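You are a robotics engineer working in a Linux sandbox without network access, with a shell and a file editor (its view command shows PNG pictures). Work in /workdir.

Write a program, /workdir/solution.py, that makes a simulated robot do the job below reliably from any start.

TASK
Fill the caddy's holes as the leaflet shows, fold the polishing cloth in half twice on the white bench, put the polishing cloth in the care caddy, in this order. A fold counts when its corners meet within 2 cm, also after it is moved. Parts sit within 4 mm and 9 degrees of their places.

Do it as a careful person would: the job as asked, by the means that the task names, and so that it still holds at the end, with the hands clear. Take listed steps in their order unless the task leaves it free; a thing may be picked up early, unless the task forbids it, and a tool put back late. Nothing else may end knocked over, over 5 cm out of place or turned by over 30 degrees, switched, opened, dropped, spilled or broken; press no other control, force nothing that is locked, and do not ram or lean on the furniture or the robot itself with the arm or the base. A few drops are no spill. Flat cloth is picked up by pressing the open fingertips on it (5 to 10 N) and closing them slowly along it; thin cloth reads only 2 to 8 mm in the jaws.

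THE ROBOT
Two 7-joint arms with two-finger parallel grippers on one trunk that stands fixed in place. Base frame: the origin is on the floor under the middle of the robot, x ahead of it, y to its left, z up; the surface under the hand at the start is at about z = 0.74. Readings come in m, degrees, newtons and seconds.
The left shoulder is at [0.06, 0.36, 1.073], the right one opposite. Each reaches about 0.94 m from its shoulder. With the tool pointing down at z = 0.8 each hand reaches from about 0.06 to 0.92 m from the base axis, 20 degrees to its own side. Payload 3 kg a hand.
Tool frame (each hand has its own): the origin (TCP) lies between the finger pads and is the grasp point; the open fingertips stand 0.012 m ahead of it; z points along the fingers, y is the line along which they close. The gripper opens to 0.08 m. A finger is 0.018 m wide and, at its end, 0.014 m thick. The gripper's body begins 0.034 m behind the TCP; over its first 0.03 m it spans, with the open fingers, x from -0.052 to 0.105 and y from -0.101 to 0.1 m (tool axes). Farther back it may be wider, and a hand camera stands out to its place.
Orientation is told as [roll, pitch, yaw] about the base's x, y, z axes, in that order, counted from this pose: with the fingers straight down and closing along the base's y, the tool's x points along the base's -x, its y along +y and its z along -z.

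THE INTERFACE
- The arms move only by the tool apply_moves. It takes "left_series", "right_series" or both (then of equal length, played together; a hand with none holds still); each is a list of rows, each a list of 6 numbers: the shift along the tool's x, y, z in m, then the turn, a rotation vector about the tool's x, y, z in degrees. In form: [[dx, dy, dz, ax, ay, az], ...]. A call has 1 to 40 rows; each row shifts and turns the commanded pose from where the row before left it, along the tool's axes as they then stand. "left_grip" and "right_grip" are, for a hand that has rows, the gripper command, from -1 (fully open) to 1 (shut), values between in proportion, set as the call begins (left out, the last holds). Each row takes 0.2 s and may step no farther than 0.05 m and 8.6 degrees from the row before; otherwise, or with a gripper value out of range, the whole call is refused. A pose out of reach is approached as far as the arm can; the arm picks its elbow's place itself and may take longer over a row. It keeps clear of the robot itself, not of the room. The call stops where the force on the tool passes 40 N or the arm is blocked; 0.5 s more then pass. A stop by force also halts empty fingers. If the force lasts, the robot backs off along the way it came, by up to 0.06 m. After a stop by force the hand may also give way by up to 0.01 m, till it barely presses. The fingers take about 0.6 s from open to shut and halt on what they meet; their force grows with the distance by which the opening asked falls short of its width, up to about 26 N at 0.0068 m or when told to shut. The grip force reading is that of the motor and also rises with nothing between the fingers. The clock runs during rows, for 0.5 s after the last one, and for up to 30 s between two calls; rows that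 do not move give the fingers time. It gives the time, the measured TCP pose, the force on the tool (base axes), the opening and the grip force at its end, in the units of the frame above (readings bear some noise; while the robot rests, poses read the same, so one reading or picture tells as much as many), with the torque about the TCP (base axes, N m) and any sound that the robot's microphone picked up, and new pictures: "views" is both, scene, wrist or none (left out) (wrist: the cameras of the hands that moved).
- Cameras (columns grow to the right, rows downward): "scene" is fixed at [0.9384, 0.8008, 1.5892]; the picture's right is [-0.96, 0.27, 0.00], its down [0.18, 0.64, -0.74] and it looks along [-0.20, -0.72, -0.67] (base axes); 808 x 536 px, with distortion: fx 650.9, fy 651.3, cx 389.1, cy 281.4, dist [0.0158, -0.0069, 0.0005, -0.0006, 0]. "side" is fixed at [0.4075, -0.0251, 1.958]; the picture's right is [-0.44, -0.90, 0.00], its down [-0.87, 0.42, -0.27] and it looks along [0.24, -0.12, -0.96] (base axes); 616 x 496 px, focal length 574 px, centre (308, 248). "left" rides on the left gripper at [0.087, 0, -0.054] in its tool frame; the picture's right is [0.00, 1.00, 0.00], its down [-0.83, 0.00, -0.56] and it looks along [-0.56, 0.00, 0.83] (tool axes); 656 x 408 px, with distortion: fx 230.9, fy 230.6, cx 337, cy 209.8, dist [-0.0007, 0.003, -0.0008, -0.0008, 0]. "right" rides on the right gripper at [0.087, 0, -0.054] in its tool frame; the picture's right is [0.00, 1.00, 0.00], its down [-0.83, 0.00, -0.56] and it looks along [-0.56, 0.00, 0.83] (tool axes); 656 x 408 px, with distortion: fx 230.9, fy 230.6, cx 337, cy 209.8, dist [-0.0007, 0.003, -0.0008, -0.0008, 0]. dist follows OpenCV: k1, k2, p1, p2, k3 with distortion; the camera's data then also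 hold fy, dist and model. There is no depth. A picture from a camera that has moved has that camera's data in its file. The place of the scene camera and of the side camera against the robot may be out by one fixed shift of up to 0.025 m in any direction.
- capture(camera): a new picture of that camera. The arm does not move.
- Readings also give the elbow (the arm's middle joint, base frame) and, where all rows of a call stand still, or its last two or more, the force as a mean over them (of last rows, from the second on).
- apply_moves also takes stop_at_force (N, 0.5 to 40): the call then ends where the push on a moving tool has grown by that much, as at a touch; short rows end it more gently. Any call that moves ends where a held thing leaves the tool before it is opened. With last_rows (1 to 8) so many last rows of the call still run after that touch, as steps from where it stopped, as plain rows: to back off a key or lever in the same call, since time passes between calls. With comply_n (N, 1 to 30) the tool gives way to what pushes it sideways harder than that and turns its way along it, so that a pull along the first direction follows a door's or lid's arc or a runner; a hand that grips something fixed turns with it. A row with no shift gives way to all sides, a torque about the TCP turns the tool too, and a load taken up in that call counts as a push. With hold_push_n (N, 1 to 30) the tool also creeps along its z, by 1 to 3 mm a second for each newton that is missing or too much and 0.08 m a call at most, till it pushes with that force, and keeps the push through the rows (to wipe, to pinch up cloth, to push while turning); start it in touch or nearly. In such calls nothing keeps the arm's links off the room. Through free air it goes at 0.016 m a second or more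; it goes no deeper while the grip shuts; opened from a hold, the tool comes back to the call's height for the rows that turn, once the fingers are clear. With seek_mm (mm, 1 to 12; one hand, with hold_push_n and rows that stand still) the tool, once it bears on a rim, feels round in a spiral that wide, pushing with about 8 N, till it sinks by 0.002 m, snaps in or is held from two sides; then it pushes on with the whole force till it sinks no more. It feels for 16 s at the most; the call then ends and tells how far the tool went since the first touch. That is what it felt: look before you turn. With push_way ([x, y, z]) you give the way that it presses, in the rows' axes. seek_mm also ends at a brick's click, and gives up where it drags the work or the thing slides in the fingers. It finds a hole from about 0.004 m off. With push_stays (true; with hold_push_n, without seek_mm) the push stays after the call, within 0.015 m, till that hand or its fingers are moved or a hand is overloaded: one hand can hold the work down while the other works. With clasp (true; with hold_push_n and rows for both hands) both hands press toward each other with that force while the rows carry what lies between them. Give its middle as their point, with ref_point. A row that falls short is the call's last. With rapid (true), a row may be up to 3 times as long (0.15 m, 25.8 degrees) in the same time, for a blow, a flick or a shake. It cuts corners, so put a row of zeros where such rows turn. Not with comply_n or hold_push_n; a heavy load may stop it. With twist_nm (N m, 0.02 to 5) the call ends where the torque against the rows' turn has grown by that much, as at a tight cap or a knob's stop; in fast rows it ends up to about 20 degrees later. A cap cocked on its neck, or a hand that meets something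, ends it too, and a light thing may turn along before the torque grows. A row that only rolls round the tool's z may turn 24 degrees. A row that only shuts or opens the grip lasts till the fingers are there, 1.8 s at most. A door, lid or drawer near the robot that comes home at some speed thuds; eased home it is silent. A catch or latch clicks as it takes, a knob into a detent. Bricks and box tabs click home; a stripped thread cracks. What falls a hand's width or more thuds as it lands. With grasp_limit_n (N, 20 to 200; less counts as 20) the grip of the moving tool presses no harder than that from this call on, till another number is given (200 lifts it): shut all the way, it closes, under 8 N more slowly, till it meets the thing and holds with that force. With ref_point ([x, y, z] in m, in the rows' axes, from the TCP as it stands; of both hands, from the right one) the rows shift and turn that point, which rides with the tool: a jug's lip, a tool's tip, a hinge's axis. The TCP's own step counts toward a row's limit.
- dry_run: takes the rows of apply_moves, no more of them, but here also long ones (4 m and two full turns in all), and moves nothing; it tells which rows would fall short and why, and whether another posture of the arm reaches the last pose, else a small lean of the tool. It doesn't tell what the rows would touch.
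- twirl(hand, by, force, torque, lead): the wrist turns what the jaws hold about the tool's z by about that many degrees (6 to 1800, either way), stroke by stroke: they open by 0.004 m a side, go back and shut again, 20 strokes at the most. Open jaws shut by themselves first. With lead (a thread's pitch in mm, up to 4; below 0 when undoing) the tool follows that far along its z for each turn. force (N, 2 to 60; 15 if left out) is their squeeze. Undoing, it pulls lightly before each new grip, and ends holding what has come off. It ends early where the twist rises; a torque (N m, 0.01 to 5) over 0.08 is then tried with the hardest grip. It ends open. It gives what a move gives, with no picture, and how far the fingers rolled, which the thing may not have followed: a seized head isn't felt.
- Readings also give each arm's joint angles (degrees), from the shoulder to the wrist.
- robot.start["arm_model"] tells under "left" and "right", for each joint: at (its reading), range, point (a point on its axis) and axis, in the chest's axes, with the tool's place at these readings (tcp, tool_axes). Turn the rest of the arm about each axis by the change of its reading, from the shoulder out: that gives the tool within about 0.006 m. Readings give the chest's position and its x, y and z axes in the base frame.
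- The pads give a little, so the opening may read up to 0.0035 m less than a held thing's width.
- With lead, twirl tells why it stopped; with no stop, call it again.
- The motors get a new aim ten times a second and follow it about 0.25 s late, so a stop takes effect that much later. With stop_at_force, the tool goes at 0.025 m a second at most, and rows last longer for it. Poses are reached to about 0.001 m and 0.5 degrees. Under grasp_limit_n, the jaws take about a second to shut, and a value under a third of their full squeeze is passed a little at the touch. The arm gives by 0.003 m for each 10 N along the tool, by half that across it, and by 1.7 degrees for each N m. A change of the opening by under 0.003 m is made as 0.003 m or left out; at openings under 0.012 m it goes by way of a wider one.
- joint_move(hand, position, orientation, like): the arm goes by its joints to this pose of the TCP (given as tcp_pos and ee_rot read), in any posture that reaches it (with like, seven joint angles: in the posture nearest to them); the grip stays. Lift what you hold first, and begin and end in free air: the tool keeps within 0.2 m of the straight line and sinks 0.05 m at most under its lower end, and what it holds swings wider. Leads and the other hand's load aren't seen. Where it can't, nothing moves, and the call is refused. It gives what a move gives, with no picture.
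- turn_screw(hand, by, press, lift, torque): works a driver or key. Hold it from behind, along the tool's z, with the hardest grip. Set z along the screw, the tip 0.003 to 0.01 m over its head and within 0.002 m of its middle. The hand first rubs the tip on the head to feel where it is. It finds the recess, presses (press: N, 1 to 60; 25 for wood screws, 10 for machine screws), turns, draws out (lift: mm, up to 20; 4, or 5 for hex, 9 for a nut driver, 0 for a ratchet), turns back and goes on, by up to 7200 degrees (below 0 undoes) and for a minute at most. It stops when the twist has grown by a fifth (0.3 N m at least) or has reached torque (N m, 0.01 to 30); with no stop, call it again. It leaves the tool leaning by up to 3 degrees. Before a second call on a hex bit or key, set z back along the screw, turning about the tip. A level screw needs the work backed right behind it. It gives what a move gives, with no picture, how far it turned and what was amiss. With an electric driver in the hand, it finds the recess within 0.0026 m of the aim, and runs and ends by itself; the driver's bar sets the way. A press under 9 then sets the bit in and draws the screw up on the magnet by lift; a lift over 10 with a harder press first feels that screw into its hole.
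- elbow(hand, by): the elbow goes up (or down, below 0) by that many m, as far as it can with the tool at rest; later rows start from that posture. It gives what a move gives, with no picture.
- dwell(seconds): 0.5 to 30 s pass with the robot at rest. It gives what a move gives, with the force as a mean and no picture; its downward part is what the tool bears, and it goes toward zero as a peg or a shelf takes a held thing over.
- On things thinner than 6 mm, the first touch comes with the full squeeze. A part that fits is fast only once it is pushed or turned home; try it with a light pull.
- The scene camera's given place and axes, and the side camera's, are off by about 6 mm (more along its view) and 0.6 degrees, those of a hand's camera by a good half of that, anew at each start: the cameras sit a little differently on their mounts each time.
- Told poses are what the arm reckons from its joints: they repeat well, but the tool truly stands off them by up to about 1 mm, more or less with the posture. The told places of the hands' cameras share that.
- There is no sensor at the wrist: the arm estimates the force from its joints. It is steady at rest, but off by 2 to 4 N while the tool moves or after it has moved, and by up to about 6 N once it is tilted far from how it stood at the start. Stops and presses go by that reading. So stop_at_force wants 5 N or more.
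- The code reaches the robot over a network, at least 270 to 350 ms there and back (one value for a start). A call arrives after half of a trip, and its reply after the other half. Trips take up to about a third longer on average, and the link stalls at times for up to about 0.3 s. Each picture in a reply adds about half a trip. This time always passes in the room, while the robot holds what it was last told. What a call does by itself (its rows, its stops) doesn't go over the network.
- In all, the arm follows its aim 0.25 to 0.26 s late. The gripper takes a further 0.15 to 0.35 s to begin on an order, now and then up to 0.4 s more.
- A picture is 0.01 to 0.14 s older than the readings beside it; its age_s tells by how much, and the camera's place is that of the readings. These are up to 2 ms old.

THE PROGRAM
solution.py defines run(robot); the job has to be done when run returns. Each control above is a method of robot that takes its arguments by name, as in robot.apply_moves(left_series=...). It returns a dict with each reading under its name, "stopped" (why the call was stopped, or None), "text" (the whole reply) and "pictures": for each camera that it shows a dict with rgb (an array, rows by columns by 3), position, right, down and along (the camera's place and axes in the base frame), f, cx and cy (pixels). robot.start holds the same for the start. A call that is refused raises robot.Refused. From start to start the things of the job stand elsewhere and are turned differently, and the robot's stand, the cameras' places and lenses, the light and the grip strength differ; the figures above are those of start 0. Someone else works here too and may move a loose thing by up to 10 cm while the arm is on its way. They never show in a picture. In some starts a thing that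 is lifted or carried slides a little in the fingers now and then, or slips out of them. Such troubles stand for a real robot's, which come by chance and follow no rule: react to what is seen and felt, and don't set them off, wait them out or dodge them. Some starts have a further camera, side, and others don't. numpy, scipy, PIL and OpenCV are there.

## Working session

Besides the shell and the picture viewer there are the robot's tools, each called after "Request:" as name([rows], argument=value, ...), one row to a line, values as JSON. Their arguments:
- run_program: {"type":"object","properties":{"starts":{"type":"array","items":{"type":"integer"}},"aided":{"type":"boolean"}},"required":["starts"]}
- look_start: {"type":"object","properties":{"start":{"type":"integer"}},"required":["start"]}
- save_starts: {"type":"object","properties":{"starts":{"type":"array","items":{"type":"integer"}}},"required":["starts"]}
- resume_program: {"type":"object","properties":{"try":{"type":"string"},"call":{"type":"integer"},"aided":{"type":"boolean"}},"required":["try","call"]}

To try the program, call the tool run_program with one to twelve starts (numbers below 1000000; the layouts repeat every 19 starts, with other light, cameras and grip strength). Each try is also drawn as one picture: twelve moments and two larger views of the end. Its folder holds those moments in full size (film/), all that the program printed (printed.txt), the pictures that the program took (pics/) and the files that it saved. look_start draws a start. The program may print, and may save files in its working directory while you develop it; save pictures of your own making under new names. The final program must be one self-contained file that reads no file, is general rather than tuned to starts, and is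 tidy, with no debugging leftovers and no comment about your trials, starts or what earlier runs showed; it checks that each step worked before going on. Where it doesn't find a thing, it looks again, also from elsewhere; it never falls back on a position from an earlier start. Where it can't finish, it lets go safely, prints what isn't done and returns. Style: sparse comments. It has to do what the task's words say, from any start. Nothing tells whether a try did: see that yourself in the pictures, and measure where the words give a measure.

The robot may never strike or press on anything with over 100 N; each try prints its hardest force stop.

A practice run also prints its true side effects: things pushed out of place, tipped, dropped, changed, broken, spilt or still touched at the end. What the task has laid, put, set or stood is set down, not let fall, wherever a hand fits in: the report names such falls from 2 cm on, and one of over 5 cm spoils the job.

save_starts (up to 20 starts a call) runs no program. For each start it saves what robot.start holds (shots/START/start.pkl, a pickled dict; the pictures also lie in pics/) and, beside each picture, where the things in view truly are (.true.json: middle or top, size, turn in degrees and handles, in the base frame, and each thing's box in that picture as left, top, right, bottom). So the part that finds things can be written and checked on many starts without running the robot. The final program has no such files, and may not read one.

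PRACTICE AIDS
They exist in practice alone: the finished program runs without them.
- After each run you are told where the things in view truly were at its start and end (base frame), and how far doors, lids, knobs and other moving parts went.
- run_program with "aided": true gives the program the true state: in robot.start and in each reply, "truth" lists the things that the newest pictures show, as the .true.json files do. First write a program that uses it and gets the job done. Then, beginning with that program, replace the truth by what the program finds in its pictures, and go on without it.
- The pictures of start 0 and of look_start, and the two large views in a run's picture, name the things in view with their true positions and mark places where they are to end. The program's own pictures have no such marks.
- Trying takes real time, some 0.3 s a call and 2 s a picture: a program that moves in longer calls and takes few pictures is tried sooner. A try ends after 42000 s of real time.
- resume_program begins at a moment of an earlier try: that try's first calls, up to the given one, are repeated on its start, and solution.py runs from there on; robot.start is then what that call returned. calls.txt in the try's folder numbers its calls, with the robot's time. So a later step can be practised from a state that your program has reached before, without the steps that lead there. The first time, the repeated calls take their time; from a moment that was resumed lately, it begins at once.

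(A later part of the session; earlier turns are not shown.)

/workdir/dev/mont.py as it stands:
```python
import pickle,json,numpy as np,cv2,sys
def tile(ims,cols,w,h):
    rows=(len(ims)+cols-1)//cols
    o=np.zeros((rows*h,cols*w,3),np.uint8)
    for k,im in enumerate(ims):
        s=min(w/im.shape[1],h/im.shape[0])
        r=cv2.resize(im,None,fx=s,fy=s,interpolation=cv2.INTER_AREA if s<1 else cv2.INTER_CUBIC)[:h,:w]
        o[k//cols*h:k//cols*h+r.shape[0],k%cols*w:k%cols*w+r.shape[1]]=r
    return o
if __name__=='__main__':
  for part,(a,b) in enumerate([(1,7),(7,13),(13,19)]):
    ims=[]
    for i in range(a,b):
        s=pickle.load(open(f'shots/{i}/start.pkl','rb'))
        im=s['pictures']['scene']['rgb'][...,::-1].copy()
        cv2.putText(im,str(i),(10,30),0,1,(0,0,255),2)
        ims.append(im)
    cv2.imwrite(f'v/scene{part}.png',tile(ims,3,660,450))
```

```bash
cd /workdir; cat src/b1_view.py src/b2_parts.py src/b3_cloth.py
```

```text
# Mean and spread of log(red/green), log(blue/green) and log brightness, against the bench's white.
COLOURS = {
    "blue": (-0.45, 0.55, -0.2, 0.25, 0.25, 0.7), "brown": (0.40, -0.28, -0.75, 0.14, 0.17, 0.55),
    "black": (0.02, 0.02, -1.7, 0.14, 0.15, 0.65), "label": (0.01, -0.01, 0.0, 0.08, 0.09, 0.45),
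    "white": (0.0, 0.02, 0.1, 0.07, 0.08, 0.4), "grey": (0.02, 0.0, -0.35, 0.07, 0.08, 0.35),
    "green": (-0.58, -0.43, -0.65, 0.25, 0.18, 0.55), "cream": (0.12, -0.22, 0.0, 0.07, 0.10, 0.35),
    "red": (0.92, -0.1, -0.4, 0.28, 0.2, 0.6), "yellow": (0.23, -1.1, -0.1, 0.14, 0.33, 0.55),
    "tan": (0.26, -0.43, -0.2, 0.08, 0.13, 0.4), "hole": (0.31, -0.44, -1.5, 0.16, 0.25, 0.65),
    "cloth": (-0.55, -0.04, -0.34, 0.2, 0.1, 0.4),
}


def grid(*axes):
    return np.stack(np.meshgrid(*axes, indexing="ij"), -1)


def sample(image, uv):
    flat = uv.reshape(-1, 2).astype(np.float32)
    padded = np.resize(flat, (-(-len(flat) // 1024), 1024, 2))
    values = cv2.remap(image, padded, None, cv2.INTER_LINEAR)
    return values.reshape(-1, *image.shape[2:])[:len(flat)].reshape(uv.shape[:-1] + image.shape[2:])


class View:
    """A picture with its camera; `fix` is that camera's mounting error, shared between its views."""

    def __init__(self, picture, fix, tool=None, opening=0.08):
        self.fix, self.tool, self.cache = fix, tool, {}
        self.given = np.array(picture["position"], float)
        self.axes = Rot.from_matrix(np.array([picture[k] for k in ("right", "down", "along")]).T).as_matrix()
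        self.f = np.array([picture["f"], picture.get("fy", picture["f"])])
        self.middle = np.array([picture["cx"], picture["cy"]])
        self.dist = np.array(picture.get("dist", np.zeros(5)), float)
        rgb = picture["rgb"].astype(np.float32)
        self.free = np.zeros(rgb.shape[:2], np.float32)
        self.free[3:-3, 3:-3] = 1
        if tool is not None:
            for side in (-1, 1):
                corners = [[x, side * (opening / 2 + y), z] for x in (-0.011, 0.011)
                           for y, z in ((-0.001, 0.013), (0.016, 0.013), (-0.001, -0.012), (0.004, -0.05), (0.032, -0.05))]
                outline = cv2.convexHull(self.project(tool[0] + corners @ tool[1].T).astype(np.int32))
                cv2.fillConvexPoly(self.free, outline, 0)
        spots = self.project(grid(np.arange(0.3, 1.0, 0.008), np.arange(-0.5, 0.5, 0.008), [BENCH]))
        seen = sample(rgb, spots)[self.sees(spots)]
        seen = seen[seen.max(1) < 1.38 * seen.min(1)]
        white = np.median(seen[seen[:, 1] >= np.percentile(seen[:, 1], 40)], 0) if len(seen) > 30 else np.full(3, 160)
        self.rgb = (rgb / white).astype(np.float32)
        log = np.log(cv2.GaussianBlur(self.rgb, (0, 0), 0.6) + 0.04)
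        self.tone = np.dstack([log[..., 0] - log[..., 1], log[..., 2] - log[..., 1], log.max(2)])

    def place(self, fix=None):
        fix = self.fix if fix is None else fix
        return self.given + self.axes @ fix[:3], self.axes @ Rot.from_rotvec(fix[3:]).as_matrix()

    def project(self, points, fix=None):
        eye, axes = self.place(fix)
        q = (points - eye) @ axes
        x, y = (np.clip(q[..., i] / np.maximum(q[..., 2], 1e-4), -2.5, 2.5) for i in (0, 1))
        k1, k2, p1, p2, k3 = self.dist
        r2 = x * x + y * y
        k = 1 + r2 * (k1 + r2 * (k2 + r2 * k3))
        bent = [x * k + 2 * p1 * x * y + p2 * (r2 + 2 * x * x), y * k + 2 * p2 * x * y + p1 * (r2 + 2 * y * y)]
        return np.where(q[..., 2:] > 0.01, np.stack(bent, -1) * self.f + self.middle, -99)

    def rays(self, uv):
        flat = cv2.undistortPoints(((uv - self.middle) / self.f).reshape(-1, 1, 2), np.eye(3), self.dist)[:, 0]
        return unit(np.c_[flat, np.ones(len(flat))] @ self.place()[1].T)

    def sees(self, uv):
        return sample(self.free, uv) > 0.99

    def like(self, colour):
        if colour not in self.cache:
            mean, spread = np.float32(COLOURS[colour]).reshape(2, 3)
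            self.cache[colour] = np.exp(-0.25 * (((self.tone - mean) / spread) ** 2).sum(2)) * self.free
        return self.cache[colour]


def from_above(views, image_of, points):
    """Mean of an image over the views that see each point, and the number of those views."""
    total, count = 0, 0
    for view in views:
        uv = view.project(points)
        seen = view.sees(uv)
        total, count = total + sample(image_of(view), uv) * seen, count + seen
    return (total / np.maximum(count, 1)).astype(np.float32), count


def hole_place(caddy, name, z=RIM):
    """The caddy's pose is x, y and the bearing from its middle to the row of holes."""
    return at(caddy, z) + heading(caddy[2]) * 0.1023 + heading(caddy[2] + 90) * KINDS[name].hole[0] / 1000


def find_box(views, z, size, yaws, holes=(), avoid=None):
    """Rough pose (x, y, yaw) of a wooden box whose top lies at z and has the holes (x, y, radius)."""
    cell = 0.003
    points = grid(np.arange(0.15, 1.1, cell), np.arange(-0.8, 0.45, cell), [z])[:, :, 0]
    wood, count = from_above(views, lambda v: v.like("tan"), points)
    dark = from_above(views, lambda v: v.like("hole"), points)[0]
    wood, dark = (wood + dark - 0.5) * (count > 0), (dark - wood) * (count > 0)
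    span = np.arange(-60, 61) * cell
    best = (-np.inf, None)
    for yaw in yaws:
        local = grid(span, span) @ about(Z, yaw)[:2, :2]
        beyond = (abs(local) - np.array(size) / 2).max(2)
        inside, outside = (beyond < 0) & (beyond > -0.02), (beyond > 0.008) & (beyond < 0.025)
        score = cv2.filter2D(wood.astype(np.float32), -1, np.float32(inside / inside.sum() - outside / outside.sum()))
        pattern = np.zeros(beyond.shape, np.float32)
        for x, y, r in holes:
            gap = norm(local - [x, y]) - r
            disc, ring = gap < -0.001, (gap > 0.002) & (gap < 0.008)
            pattern += (disc / disc.sum() - ring / ring.sum()) / (len(holes) + 2)
        score += cv2.filter2D(dark.astype(np.float32), -1, pattern)
        if avoid is not None:
            score[avoid(points)] = -1
        i = np.unravel_index(score.argmax(), score.shape)
        best = max(best, (score[i], [*points[i][:2], yaw]), key=lambda b: b[0])
    DBG.box = best[0]  #D
    return np.array(best[1]) if best[0] > 0.3 else None


def rough_caddy(views, empty, yaw=None):
    holes = [(*hole_place((0, 0, 0), name)[:2], KINDS[name].hole[1] / 1000) for name in empty]
    return find_box(views, RIM, CADDY, np.arange(-180, 180, 2.0) if yaw is None else yaw + np.arange(-40, 41, 2.0), holes)


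def find_holder(views, caddy, last):
    return find_box(views, HOLDER_TOP, HOLDER, last[2] + np.arange(-39, 40, 3.0), avoid=lambda p: (
        (norm(p[..., :2] - last[:2]) > 0.12) | (abs((p - at(caddy, 0)) @ about(Z, caddy[2])[:, :2]) < 0.145).all(-1)))


def spot_hole(view, guess, r, within):
    """Pixel of the middle of an empty hole near the guess, or None."""
    around = heading(np.arange(0, 360, 10.0))
    eye = view.place()[0]
    if eye[2] - RIM < 0.45 * norm(eye - guess):
        return None
    lip = 1.2 * norm(eye - guess) / view.f[0]
    for reach in (within, within / 4, within / 16):
        span = np.linspace(-reach, reach, 13)
        tries = guess + grid(span, span, [0.0]).reshape(-1, 1, 3)
        inner, outer = (view.project(tries + around * (r + d)) for d in (-lip, lip))
        step = np.clip(sample(view.tone, outer)[..., 2] - sample(view.tone, inner)[..., 2], -0.3, 0.7)
        step *= np.minimum(2 * sample(view.like("tan"), view.project(tries + around * (r + 2 * lip))), 1)
        i = step.mean(1).argmax()
        guess = tries[i, 0]
    return view.project(guess) if (step[i] > 0.12).mean() > 0.7 and view.sees(inner[i]).mean() > 0.8 else None


def fit_caddy(sightings, caddy, fix=None):
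    """Caddy pose from hole sightings (view, name, pixel); with `fix`, the camera's mounting too."""
    def misses(x):
        mount = x[3:] if fix is not None else None
        seen = [(v.project(hole_place(x, n), mount) - uv) / (0.3 + 0.12 / norm(v.given - hole_place(x, n)))
                for v, n, uv in sightings]
        return np.concatenate(seen + [[(x[2] - caddy[2]) / 2], x[3:] / np.repeat([0.004, 0.007], 3)[:len(x) - 3]])

    start = np.r_[caddy, [] if fix is None else fix]
    x = least_squares(misses, start, loss="soft_l1", x_scale=np.where(np.arange(len(start)) == 2, 1, 0.004)).x
    DBG.res = misses(x)[:2 * len(sightings)]  #D
    if fix is not None:
        fix[:] = x[3:]
    return x[:3]


def side_frame(view, feet, axes):
    eye = view.place()[0] - feet
    toward = unit(eye - (eye * axes).sum(-1, keepdims=True) * axes)
    return eye, toward, np.cross(axes, toward)


def colour_fit(view, name, feet, axes):
    """How well the colours match a part at each pose (foot, axis), and the share of it in view."""
    marks = []
    for lo, hi, r, colour in KINDS[name].bands:
        pale = colour in ("label", "white", "grey")
        for h in np.linspace(lo, hi, 5 if hi - lo > 30 else 3)[1:-1]:
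            for side in (-1, 1):
                marks.append((h, 0.82 * r, 0.57 * r * side, colour, 0.35 if pale else 1.0))
                marks += [] if pale else [(h, 0, (1.15 * r + 4) * side, colour, -0.6)]
    marks += [(hi, 0.4 * r * side, 0, colour, 0.7 if pale else 2.0) for side in (-1, 1)]
    h, front, aside, colours, weight = (np.array(column) for column in zip(*marks))
    eye, toward, across = side_frame(view, feet, axes)
    uv = view.project(feet[:, None] + np.c_[h, front, aside] / 1000 @ np.stack([axes, toward, across], 1))
    facing = (unit(eye - axes * hi / 2000) * axes).sum(1, keepdims=True)
    weight = weight * np.where(h == hi, np.maximum(facing, 0) ** 3, np.minimum(3 * (1 - facing ** 2) + 0.1, 1))
    match = sum((sample(view.like(c), uv[:, colours == c]) * weight[:, colours == c]).sum(1) for c in set(colours))
    share = np.maximum(weight, 0)
    return match / share.sum(1), (view.sees(uv) * share).sum(1) / share.sum(1)


def outline_fit(view, name, feet, axes, blur):
    """Contrast across the part's outline and band edges; blur is the half step in pixels."""
    bands = KINDS[name].bands
    eye, toward, across = side_frame(view, feet, axes)
    along = (eye * axes).sum(-1)
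    total = count = 0
    for lo, hi, r, colour in bands:
        r, last = r / 1000, hi == bands[-1][1]
        cos = np.minimum(r / np.maximum((eye * toward).sum(-1), 1e-6), 1)[:, None]
        points, ways = [], []
        for side in (-1, 1):
            out = toward * cos + side * across * np.sqrt(1 - cos ** 2)
            for h in np.linspace(lo, hi, 2 + max(2, int(hi - lo) // 8))[1:-1]:
                points.append(feet + axes * h / 1000 + out * r)
                ways.append(out)
        for h, sign in ((lo, -1), (hi, 1)):
            open_end = (last if sign > 0 else lo == 0) & (sign * (along - h / 1000) > 0)
            if len(bands) > 2 and h == bands[2][1]:
                continue
            for turn in np.linspace(-1.1, 1.1, 7):
                out = np.where(open_end[:, None], -1, 1) * toward * np.cos(turn) + across * np.sin(turn)
                points.append(feet + axes * h / 1000 + out * r)
                ways.append(np.where(open_end[:, None], out, sign * axes))
        points, ways = np.stack(points, 1), np.stack(ways, 1)
        uv = view.project(points)
        step = unit(view.project(points + ways * 0.001) - uv) * blur
        contrast = norm(sample(view.rgb, uv + step) - sample(view.rgb, uv - step))
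        inside = sample(view.like(colour), uv - step * (1 + 1 / blur))
        total = total + (contrast / (contrast + 0.4) * np.sqrt(inside) * view.sees(uv + step)).sum(1)
        count += uv.shape[1]
    return total / count


def climb(score, start, spread, rounds=7, count=120):
    """Seek the best score near the start by ever narrower random tries."""
    rng = np.random.default_rng(0)
    best, scale = np.array(start, float), 1.0
    for _ in range(rounds):
        tries = best + rng.normal(size=(count, len(best))) * spread * scale
        tries[0] = best
        scores = score(tries, scale)
        best, scale = tries[np.argsort(scores)[-max(3, count // 20):]].mean(0), scale * 0.6
    return best


def agreement(views, name, feet, axes, outlined=True):
    match, seen = np.sum([colour_fit(v, name, feet, axes) for v in views], 0)
    if outlined:
        match = 0.5 * match + sum(outline_fit(v, name, feet, axes, 1.5) for v in views)
    return match / (seen + 0.3)


def refine_part(views, name, foot, axis, within=0.004):
    """Best pose near the given one, and how well it agrees with the views."""
    upright = axis[2] > 0.99
    half = height(name) / 2
    side = X if upright else unit(np.cross(Z, axis))

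    def poses(x):
        if upright:
            return np.c_[x, np.full(len(x), foot[2])], np.tile(Z, (len(x), 1))
        axes = unit(axis + (side * x[:, 3:4] + np.cross(axis, side) * x[:, 4:5]) / half)
        return x[:, :3] - axes * half, axes

    def score(x, scale):
        feet, axes = poses(x)
        sunk = np.maximum(BENCH + radius(name) * norm(axes[:, :2]) - np.minimum(feet[:, 2], (feet + axes * half)[:, 2]), 0)
        return sum(outline_fit(v, name, feet, axes, max(1.0, 0.7 * within * scale * v.f[0] / norm(v.given - foot)))
                   + 0.2 * scale * colour_fit(v, name, feet, axes)[0] for v in views) - 50 * sunk

    start = foot[:2] if upright else np.r_[foot + axis * half, 0, 0]
    feet, axes = poses(climb(score, start, within, *((7, 60) if upright else (9, 250)))[None])
    quality = agreement(views, name, feet, axes)[0]
    axis = unit(at(axes[0], 0)) if abs(axes[0, 2]) < 0.14 else axes[0]
    return feet[0] + (axes[0] - axis) * half, axis, quality


def held_pose(view, name, foot, axis):
    """Pose of a part that may have slid or swung between the pads."""
    tcp, R = view.tool
    tries = grid(np.arange(-0.006, 0.034, 0.001), np.arange(-50, 51) * 0.02).reshape(-1, 2)
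    swing = Rot.from_rotvec(R[:, 1] * tries[:, 1:])
    feet, axes = tcp + swing.apply(foot - tcp - axis * tries[:, :1]), swing.apply(axis)
    score = outline_fit(view, name, feet, axes, 2.0) + 0.5 * colour_fit(view, name, feet, axes)[0]
    i = (score - 0.02 * np.log1p(((tries / [0.002, 0.015]) ** 2).sum(1))).argmax()
    DBG.held = (mm(tries[i, 0]), round(np.degrees(tries[i, 1]), 1), 0, round(float(score[i]), 2), round(float(score[norm(tries).argmin()]), 2))  #D
    return feet[i], axes[i]


def seek_part(views, name, box, lying=False, taken=np.zeros((0, 4))):
    """Best pose of a part within the box (x0, x1, y0, y1) that is not inside the taken balls."""
    step = 0.006 if lying else 0.004
    spots = grid(np.arange(box[0], box[1], step), np.arange(box[2], box[3], step), [0.0]).reshape(-1, 3)
    lo, hi, _, colour = KINDS[name].bands[int(name == "marker")]
    band = (lo + hi) / 2000
    if lying:
        levels = [spots + Z * (BENCH + radius(name) + dz) for dz in (0.0, 0.012, 0.03)]
        middles = np.vstack([s[np.argsort(from_above(views, lambda v: v.like(colour), s)[0])[-120:]] for s in levels])
        ways = unit(np.vstack([heading(np.arange(0, 360, 10.0)) + Z * rise for rise in (0, -0.28, 0.28)]))
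        axes = np.tile(ways, (len(middles), 1))
        feet = np.repeat(middles, len(ways), 0) - axes * band
        keep = np.minimum(feet[:, 2], feet[:, 2] + axes[:, 2] * height(name)) > BENCH + radius(name) - 0.008
    else:
        feet = spots + Z * (TRAY if name in ("marker", "brush") else BENCH)
        axes = np.tile(Z, (len(feet), 1))
        keep = from_above(views, lambda v: v.like(colour), feet + Z * band)[0] > 0.1
    for ball in taken:
        keep &= norm(feet + axes * band - ball[:3]) > ball[3] + 0.005
    feet, axes = feet[keep], axes[keep]
    if not len(feet):
        return None, None, 0.0
    best = np.argsort(agreement(views, name, feet, axes, outlined=False))[-1500:]
    feet, axes = feet[best], axes[best]
    scores = agreement(views, name, feet, axes)
    found = []
    for _ in range(4):
        i = scores.argmax()
        found.append(refine_part(views, name, feet[i], axes[i], step * 0.8))
        scores[(norm(feet - feet[i]) < 0.02) & (axes @ axes[i] > 0.9)] = -1
    DBG.alt = sorted(round(float(f[2]), 2) for f in found)  #D
    return max(found, key=lambda f: f[2])


def part_balls(name, foot, axis):
    return np.array([[*(foot + axis * h / 1000), r / 1000] for lo, hi, r, _ in KINDS[name].bands
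                     for h in np.linspace(lo + min(r, 4), hi - 0.6 * r, 1 + int((hi - lo) / 8))])


def slab_balls(middle, a, b, r=0.002):
    u, v = (np.linspace(-1, 1, int(norm(side) / 0.007) + 2) for side in (a, b))
    points = middle + grid(u, v).reshape(-1, 2) @ [a, b]
    return np.c_[points, np.full(len(points), r)]


def find_leaflet(views):
    """Balls covering the leaflet's sloping face, from features matched between the views."""
    sift, matcher, marks, points = cv2.SIFT_create(contrastThreshold=0.02), cv2.BFMatcher(), [], []
    for view in views:
        grey = np.uint8(np.clip(view.rgb.mean(2) * 170, 0, 255))
        keys, codes = sift.detectAndCompute(grey, np.uint8(view.free))
        marks.append((view.place()[0], view.rays(np.array([k.pt for k in keys])), codes))
    for i, (a, rays_a, codes_a) in enumerate(marks):
        for b, rays_b, codes_b in marks[:i]:
            for m, second in matcher.knnMatch(codes_a, codes_b, k=2):
                u, v = rays_a[m.queryIdx], rays_b[m.trainIdx]
                if m.distance < 0.85 * second.distance and u @ v < 0.995:
                    s, t = np.linalg.lstsq(np.c_[u, -v], b - a, rcond=None)[0]
                    if min(s, t) > 0.05 and norm(a + s * u - b - t * v) < 0.003:
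                        points.append(a + s * u)
    points = np.reshape(points, (-1, 3))
    points = points[(abs(points - [0.95, 0, 0.885]) < [0.3, 0.55, 0.125]).all(1)]
    best = []
    for yaw in np.arange(-30, 30.1, 1.0):
        feet = points @ heading(yaw) - (points[:, 2] - BENCH) * LEAFLET_SLOPE
        for foot in feet:
            best = max(best, points[abs(feet - foot) < 0.004], key=len)
            if len(best) == (abs(feet - foot) < 0.004).sum():
                ahead, offset = heading(yaw), foot
    if len(best) < 12:
        return None
    left = np.cross(Z, ahead)
    lo, hi = np.percentile(best @ left, [3, 97])
    DBG.leaf = (len(best), len(points), bearing(ahead), ahead * offset + left * (lo + hi) / 2, hi - lo, np.linalg.lstsq(np.c_[best[:, 2], best @ left, np.ones(len(best))], best @ ahead, rcond=None)[0][0])  #D
    rise = (ahead * LEAFLET_SLOPE + Z) * 0.1325
    return slab_balls(at(ahead * offset + left * (lo + hi) / 2, BENCH) + rise, rise, left * max(0.43 - (hi - lo) / 2, 0.23), 0.004)


def find_edge(views, around):
    """x of the white bench's near edge."""
    xs, ys = np.arange(0.17, 0.66, 0.001), np.arange(-0.25, 0.25, 0.01) + around
    points, found = grid(xs, ys, [BENCH])[:, :, 0], []
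    for view in views:
        uv = view.project(points)
        light = sample(view.rgb, uv).min(2)
        step = np.roll(light, -2, 0) - np.roll(light, 2, 0)
        lit = ndimage.minimum_filter1d(sample(view.like("white"), uv), 9, axis=0)
        for j, y in enumerate(ys):
            peaks = np.flatnonzero((step[:, j] > 0.15) & (np.roll(lit[:, j], -9) > 0.4) & np.roll(view.sees(uv[:, j]), 6)
                                   & (step[:, j] == ndimage.maximum_filter1d(step[:, j], 11)))
            found += [(xs[i - 4:i + 5] @ step[i - 4:i + 5, j] / step[i - 4:i + 5, j].sum(), y) for i in peaks if 4 < i < len(xs) - 12]
    found = np.reshape(found, (-1, 2))
    close = max((found[abs(found[:, 0] - x) < 0.004] for x in found[:, 0]), key=len, default=[])
    return np.median(close[:, 0]) if len(close) >= 12 else None


def outline(view, near, z=FLAT, reach=0.26):
    """Border points of the cloth around a spot, seen from above, and its area; no points if it is not there."""
    cell = 0.001
    span = np.arange(-reach, reach, cell)
    points = at(near, z) + grid(span, span, [0.0])[:, :, 0]
    uv = view.project(points)
    tone = sample(view.tone, uv)
    green = (tone[..., 0] < -0.13) & (tone[..., 1] < 0.15 - 0.2 * tone[..., 0]) & (tone[..., 1] > -0.25) & view.sees(uv)
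    green = cv2.morphologyEx(np.uint8(green), cv2.MORPH_OPEN, np.ones((2, 2), np.uint8), anchor=(0, 0))
    border = max(cv2.findContours(green, cv2.RETR_EXTERNAL, cv2.CHAIN_APPROX_NONE)[0], key=cv2.contourArea, default=np.zeros((0, 1, 2), int))
    return points[border[:, 0, 1], border[:, 0, 0]], cv2.contourArea(border) * cell ** 2 if len(border) else 0.0


def rough_cloth(views):
    """Middle of the cloth, or None."""
    points = grid(np.arange(0.25, 0.95, 0.005), np.arange(-0.6, 0.6, 0.005), [FLAT])[:, :, 0]
    cover = cv2.GaussianBlur(from_above(views, lambda v: v.like("cloth"), points)[0], (0, 0), 12)
    return points[np.unravel_index(cover.argmax(), cover.shape)] if cover.max() > 0.15 else None


def corner(border, toward):
    """The corner that points to that bearing, where the two edges beside it meet."""
    tip = border[(border @ heading(toward)).argmax()]
    gap, side = norm(border - tip), (border - tip) @ heading(toward + 90)
    normals, offsets = [], []
    for sign in (-1, 1):
        edge = border[(gap > 0.006) & (gap < 0.03) & (sign * side > 0), :2]
        if len(edge) < 8:
            return tip
        normals.append(np.linalg.svd(edge - edge.mean(0), full_matrices=False)[2][1])
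        offsets.append(normals[-1] @ edge.mean(0))
    meet = at(np.linalg.lstsq(normals, offsets, rcond=None)[0], tip[2])
    return meet if norm(meet - tip) < 0.006 else tip


def corners(border, yaw):
    """Near-left, near-right, far-right and far-left corner of a cloth that lies roughly along that bearing."""
    turned = cv2.minAreaRect(np.float32(border[:, :2]))[2]
    yaw += (turned - yaw + 45) % 90 - 45
    return np.array([corner(border, yaw + a) for a in (135, 225, 315, 45)])


def unmoved(view, border):
    """Whether the cloth's border near this camera is still where it was."""
    near = norm(border - view.given) < 0.22
    border, out = border[near], unit(border[near] - border.mean(0)) * 0.005
    inner, outer = view.project(border - out), view.project(border + out)
    step = (sample(view.tone, outer) - sample(view.tone, inner))[view.sees(inner) & view.sees(outer), 0]
    return len(step) > 50 and (step > 0.12).mean() > 0.6
```

```bash
cd /workdir; cat dev/kin.py dev/fake2.py dev/rep.py dev/tags.py
```

```text
import numpy as np, pickle
from scipy.spatial.transform import Rotation as Rot
from scipy.optimize import least_squares
M=pickle.load(open('/workdir/shots/0/start.pkl','rb'))['arm_model']
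R0=np.diag([-1.,1,-1]); Z=np.array([0,0,1.]); CH=np.array([0,0,1.073])
def fk(h,q):
    m=M[h]; R=np.eye(3); t=np.zeros(3); P=[];A=[]
    for a,p,d in zip(np.array(m['axis']),np.array(m['point']),np.radians(np.array(q)-m['at'])):
        P.append(R@p+t+CH); A.append(R@a)
        Q=Rot.from_rotvec(a/np.linalg.norm(a)*d).as_matrix(); t=R@(p-Q@p)+t; R=R@Q
    return R@m['tcp']+t+CH,R@np.array(m['tool_axes']).T,np.array(P),np.array(A)
def ik(h,p,R,q0,w=0.0003):
    lo,hi=np.array(M[h]['range']).T; home=np.array([0,0,0,125,0,60,0.]); wt=np.array([.3,0,1,0,1,0,0])
    def f(q):
        a,B,_,_=fk(h,q); return np.r_[(a-p)*10,Rot.from_matrix(B@R.T).as_rotvec()*2,(q-home)*wt*w]
    q=least_squares(f,np.clip(q0,lo+1,hi-1),bounds=(lo,hi)).x
    return q,np.linalg.norm(fk(h,q)[0]-p)
def ori(yaw=0,lean=0,roll=0): return Rot.from_euler('xyz',[roll,-lean,yaw],degrees=True).as_matrix()@R0
def about(ax,deg): return Rot.from_rotvec(np.array(ax)/np.linalg.norm(ax)*np.radians(deg)).as_matrix()
def dirv(a): return np.array([np.cos(np.radians(a)),np.sin(np.radians(a)),0])
def segd(a,b,c,d):
    u=np.linspace(0,1,15)[:,None]; return np.linalg.norm((a+(b-a)*u)[:,None]-(c+(d-c)*u)[None],axis=2).min()
def caps(h,q):
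    p,R,P,A=fk(h,q); z=R[:,2]
    return {'up':(P[0],P[2],.07),'fore':(P[3],P[4],.065),'w6':(P[4],p-z*.207,.05),'w7':(p-z*.25,p-z*.11,.046)}
def gap(ql,qr):
    a,b=caps('left',ql),caps('right',qr)
    return min((round(segd(*a[i][:2],*b[j][:2])-a[i][2]-b[j][2],3),i,j) for i in a for j in b)
if __name__=='__main__':
    np.set_printoptions(precision=3,suppress=True,linewidth=200)
    print(fk('left',[98,21,-52,172,0,-32,-40])[0],fk('right',[32,16,15,141,-109,19,58])[0],gap([98,21,-52,172,0,-32,-40],[32,16,15,141,-109,19,58]),gap([88,24,-43,169,0,-33,-41],[31,23,15,137,-115,19,62]))
    for al in (-20,-35):
      for xe,y in [(.3,.05),(.35,.05),(.35,.2),(.4,.2),(.5,.05),(.5,.2)]:
        d=dirv(al); s=dirv(al+90); A=np.array([xe-.02,y,.75]); out=[]
        ql,qr=np.array([0,0,0,125,0,60,-60.]),np.array([40,0,0,125,0,60,-60.])
        for nm,pr,Rr,pl,Rl in [('lay',A+d*.28+s*.145,ori(al+180),A+d*.02+s*.145,ori(al)),
            ('scoop',A-d*.01,about(s,-30)@ori(al+90),A+d*.025+s*.135,ori(al-90)),
            ('top',A+d*.1+Z*.15+s*.008,ori(al+90),A+d*.1+s*.135+Z*.15,ori(al-90)),
            ('land',A+d*.24+s*.008,ori(al+90),A+d*.24+s*.135,ori(al-90))]:
            ql,e1=ik('left',pl,Rl,ql); qr,e2=ik('right',pr,Rr,qr)
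            print(al,xe,y,nm,ql.round().astype(int),qr.round().astype(int),round(e1+e2,3),gap(ql,qr))
# cloth phase on a kinematic stand-in with made-up outlines: python dev/fake2.py STARTS
import sys,pickle,os,numpy as np,importlib.util
sys.path.insert(0,'/workdir/dev')
from lay import truth
src=open('/workdir/dev/fake.py').read(); exec(src[src.index('from scipy'):src.index('os.makedirs')].replace('n=int(sys.argv[1])',''))
sp=importlib.util.spec_from_file_location('s','/workdir/solution.py'); m=importlib.util.module_from_spec(sp); sp.loader.exec_module(m)
def poly(C): return np.vstack([np.linspace(a,b,200) for a,b in zip(C,np.roll(C,-1,0))])
def rect(x0,x1,y0,y1): return poly(np.array([[x0,y1,m.FLAT],[x0,y0,m.FLAT],[x1,y0,m.FLAT],[x1,y1,m.FLAT]]))
for n in map(int,sys.argv[1:]):
    os.makedirs(f'/tmp/f_start{n}',exist_ok=True); os.chdir(f'/tmp/f_start{n}'); open('log.txt','w'); T=truth(n%19); st={'shift':0}; worst={}
    def survey(j):
        st['j']=j; j.edge=T['white benchT']['top'][0]-.35; c=T['care caddy']; j.caddy=np.r_[c['centre'][:2],c['yaw']+90]; h=T['marker holder']; j.holder=np.r_[h['centre'][:2],h['yaw']+90]
        j.seated=list(m.KINDS); j.cloth=np.array(T['polishing cloth']['centre'])
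    def outline(view,near,*a):
        j=st['j']; t=m.DBG.tag; e=j.edge; y=j.lane()
        if t=='flat': return poly(np.array(T['polishing cloth']['own_corners']))+st['shift'],.09
        if t=='strip': return rect(e-.018,e+.284,y,y+.145),.044
        if t=='lift': x=j.pose('left')[0][0]; return rect(x+.02,x+.185,y,y+.145),.02
        return rect(j.cloth[0]-.078,j.cloth[0]+.072,j.cloth[1]-.073,j.cloth[1]+.073),.022
    drag=m.Folder.drag
    def d2(j,p,yaw,to,turn=0):
        if m.DBG.tag=='flat': st['shift']=st['shift']+to-p; print('  drag flat',m.mm(to-p))
        drag(j,p,yaw,to,turn)
    follow=m.Arms.follow
    def f2(j,ways,*a,**k):
        for h,w in ways.items():
            for p,R in w: key=m.DBG.tag+' '+h[0]; worst[key]=min(worst.get(key,1),m.ease(h,p,R))
        return follow(j,ways,*a,**k)
    m.Folder.survey=survey; m.outline=outline; m.unmoved=lambda *a:True; m.PARTS=False; m.Folder.drag=d2; m.Arms.follow=f2; m.View=lambda *a:None
    m.run(F()); m.Folder.drag=drag; m.Arms.follow=follow
    L=open('log.txt').read(); print(n,'lane %.3f'%st['j'].lane(),{k:round(v*1000) for k,v in worst.items() if v<.018},L[L.index('!! crash'):] if '!! crash' in L else L.split('\n')[-2])
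# rep.py RUN [starts]: short report; stops after the second "short"/stall
import sys,glob,re
run=sys.argv[1]; W=int(sys.argv[2]) if len(sys.argv)>2 else 150
for d in [f'/workdir/runs/{run}_start{s}' for s in sys.argv[3:]] or sorted(glob.glob(f'/workdir/runs/{run}_start*')):
    L=open(d+'/log.txt').read().split('\n'); n=int(d.split('start')[-1]); print('==',n,'L%d'%(n%19),L[0][:W] if L[0].startswith('{') else ''); bad=0; probes=0
    for i,l in enumerate(L):
        if l.startswith('# probe'): probes+= not re.search(r' 0 0 ',l)
        if l.startswith('!! crash'): print('CRASH',[x.strip()[:120] for x in L[i:i+30] if re.match(r'\S*(Trouble|Error|Refused)',x)][:1],[x.strip()[-30:] for x in L[i:i+14] if 'File' in x][-1:],'probes',probes)
        elif l.startswith('!! short') or ('!! stopped' in l and 'changed by' not in l):
            bad+=1
            if bad<3: print(l[:W] if l[0]=='!' else ' '.join(l.split()[:2])+l[l.index(' w '):][:W])
        elif bad<3 and (l.startswith(('##','# over','# scooped','# pinch','# note')) or re.match(r'# held \[\S+, \S+\]$',l)): print(l[:W].lstrip('# '))
# tags.py OUT cols w RUN tag:cam[:k][:crop] starts...
import sys,cv2,glob,pickle,numpy as np
sys.path.insert(0,'/workdir/dev')
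from mont import tile
def pics(run,start):
    d=f'/workdir/runs/{run}_start{start}'; r=pickle.load(open(d+'/rec.pkl','rb'))
    nos=sorted({f.split('/')[-1][:-4].split('_')[0] for f in glob.glob(d+'/pics/*.png')},key=int)
    for x,n in zip(r,nos): x['no']=n; x['dir']=d
    return r
def get(run,start,tag,cam,k=-1):
    c=[x for x in pics(run,start) if x['tag']==tag and cam in x['pics']]
    if not c or k>=len(c): return None
    return c[k],cv2.imread(f"{c[k]['dir']}/pics/{c[k]['no']}_{cam}.png")
if __name__=='__main__':
    out,cols,w,run=sys.argv[1],int(sys.argv[2]),int(sys.argv[3]),sys.argv[4]; ims=[]
    for s in sys.argv[6:]:
        for spec in sys.argv[5].split(','):
            p=spec.split(':'); g=get(run,s,p[0],p[1],int(p[2]) if len(p)>2 and p[2] else -1)
            im=g[1] if g else np.zeros((408,656,3),np.uint8)
            if len(p)>3: x0,y0,x1,y1=map(int,p[3].split('.')); im=cv2.resize(im[y0:y1,x0:x1],None,fx=2,fy=2,interpolation=cv2.INTER_CUBIC)
            cv2.putText(im,f'{s} {p[0]}',(5,20),0,0.7,(0,255,255),2); ims.append(im)
    cv2.imwrite(out,tile(ims,cols,w,int(w*ims[0].shape[0]/ims[0].shape[1])))
```

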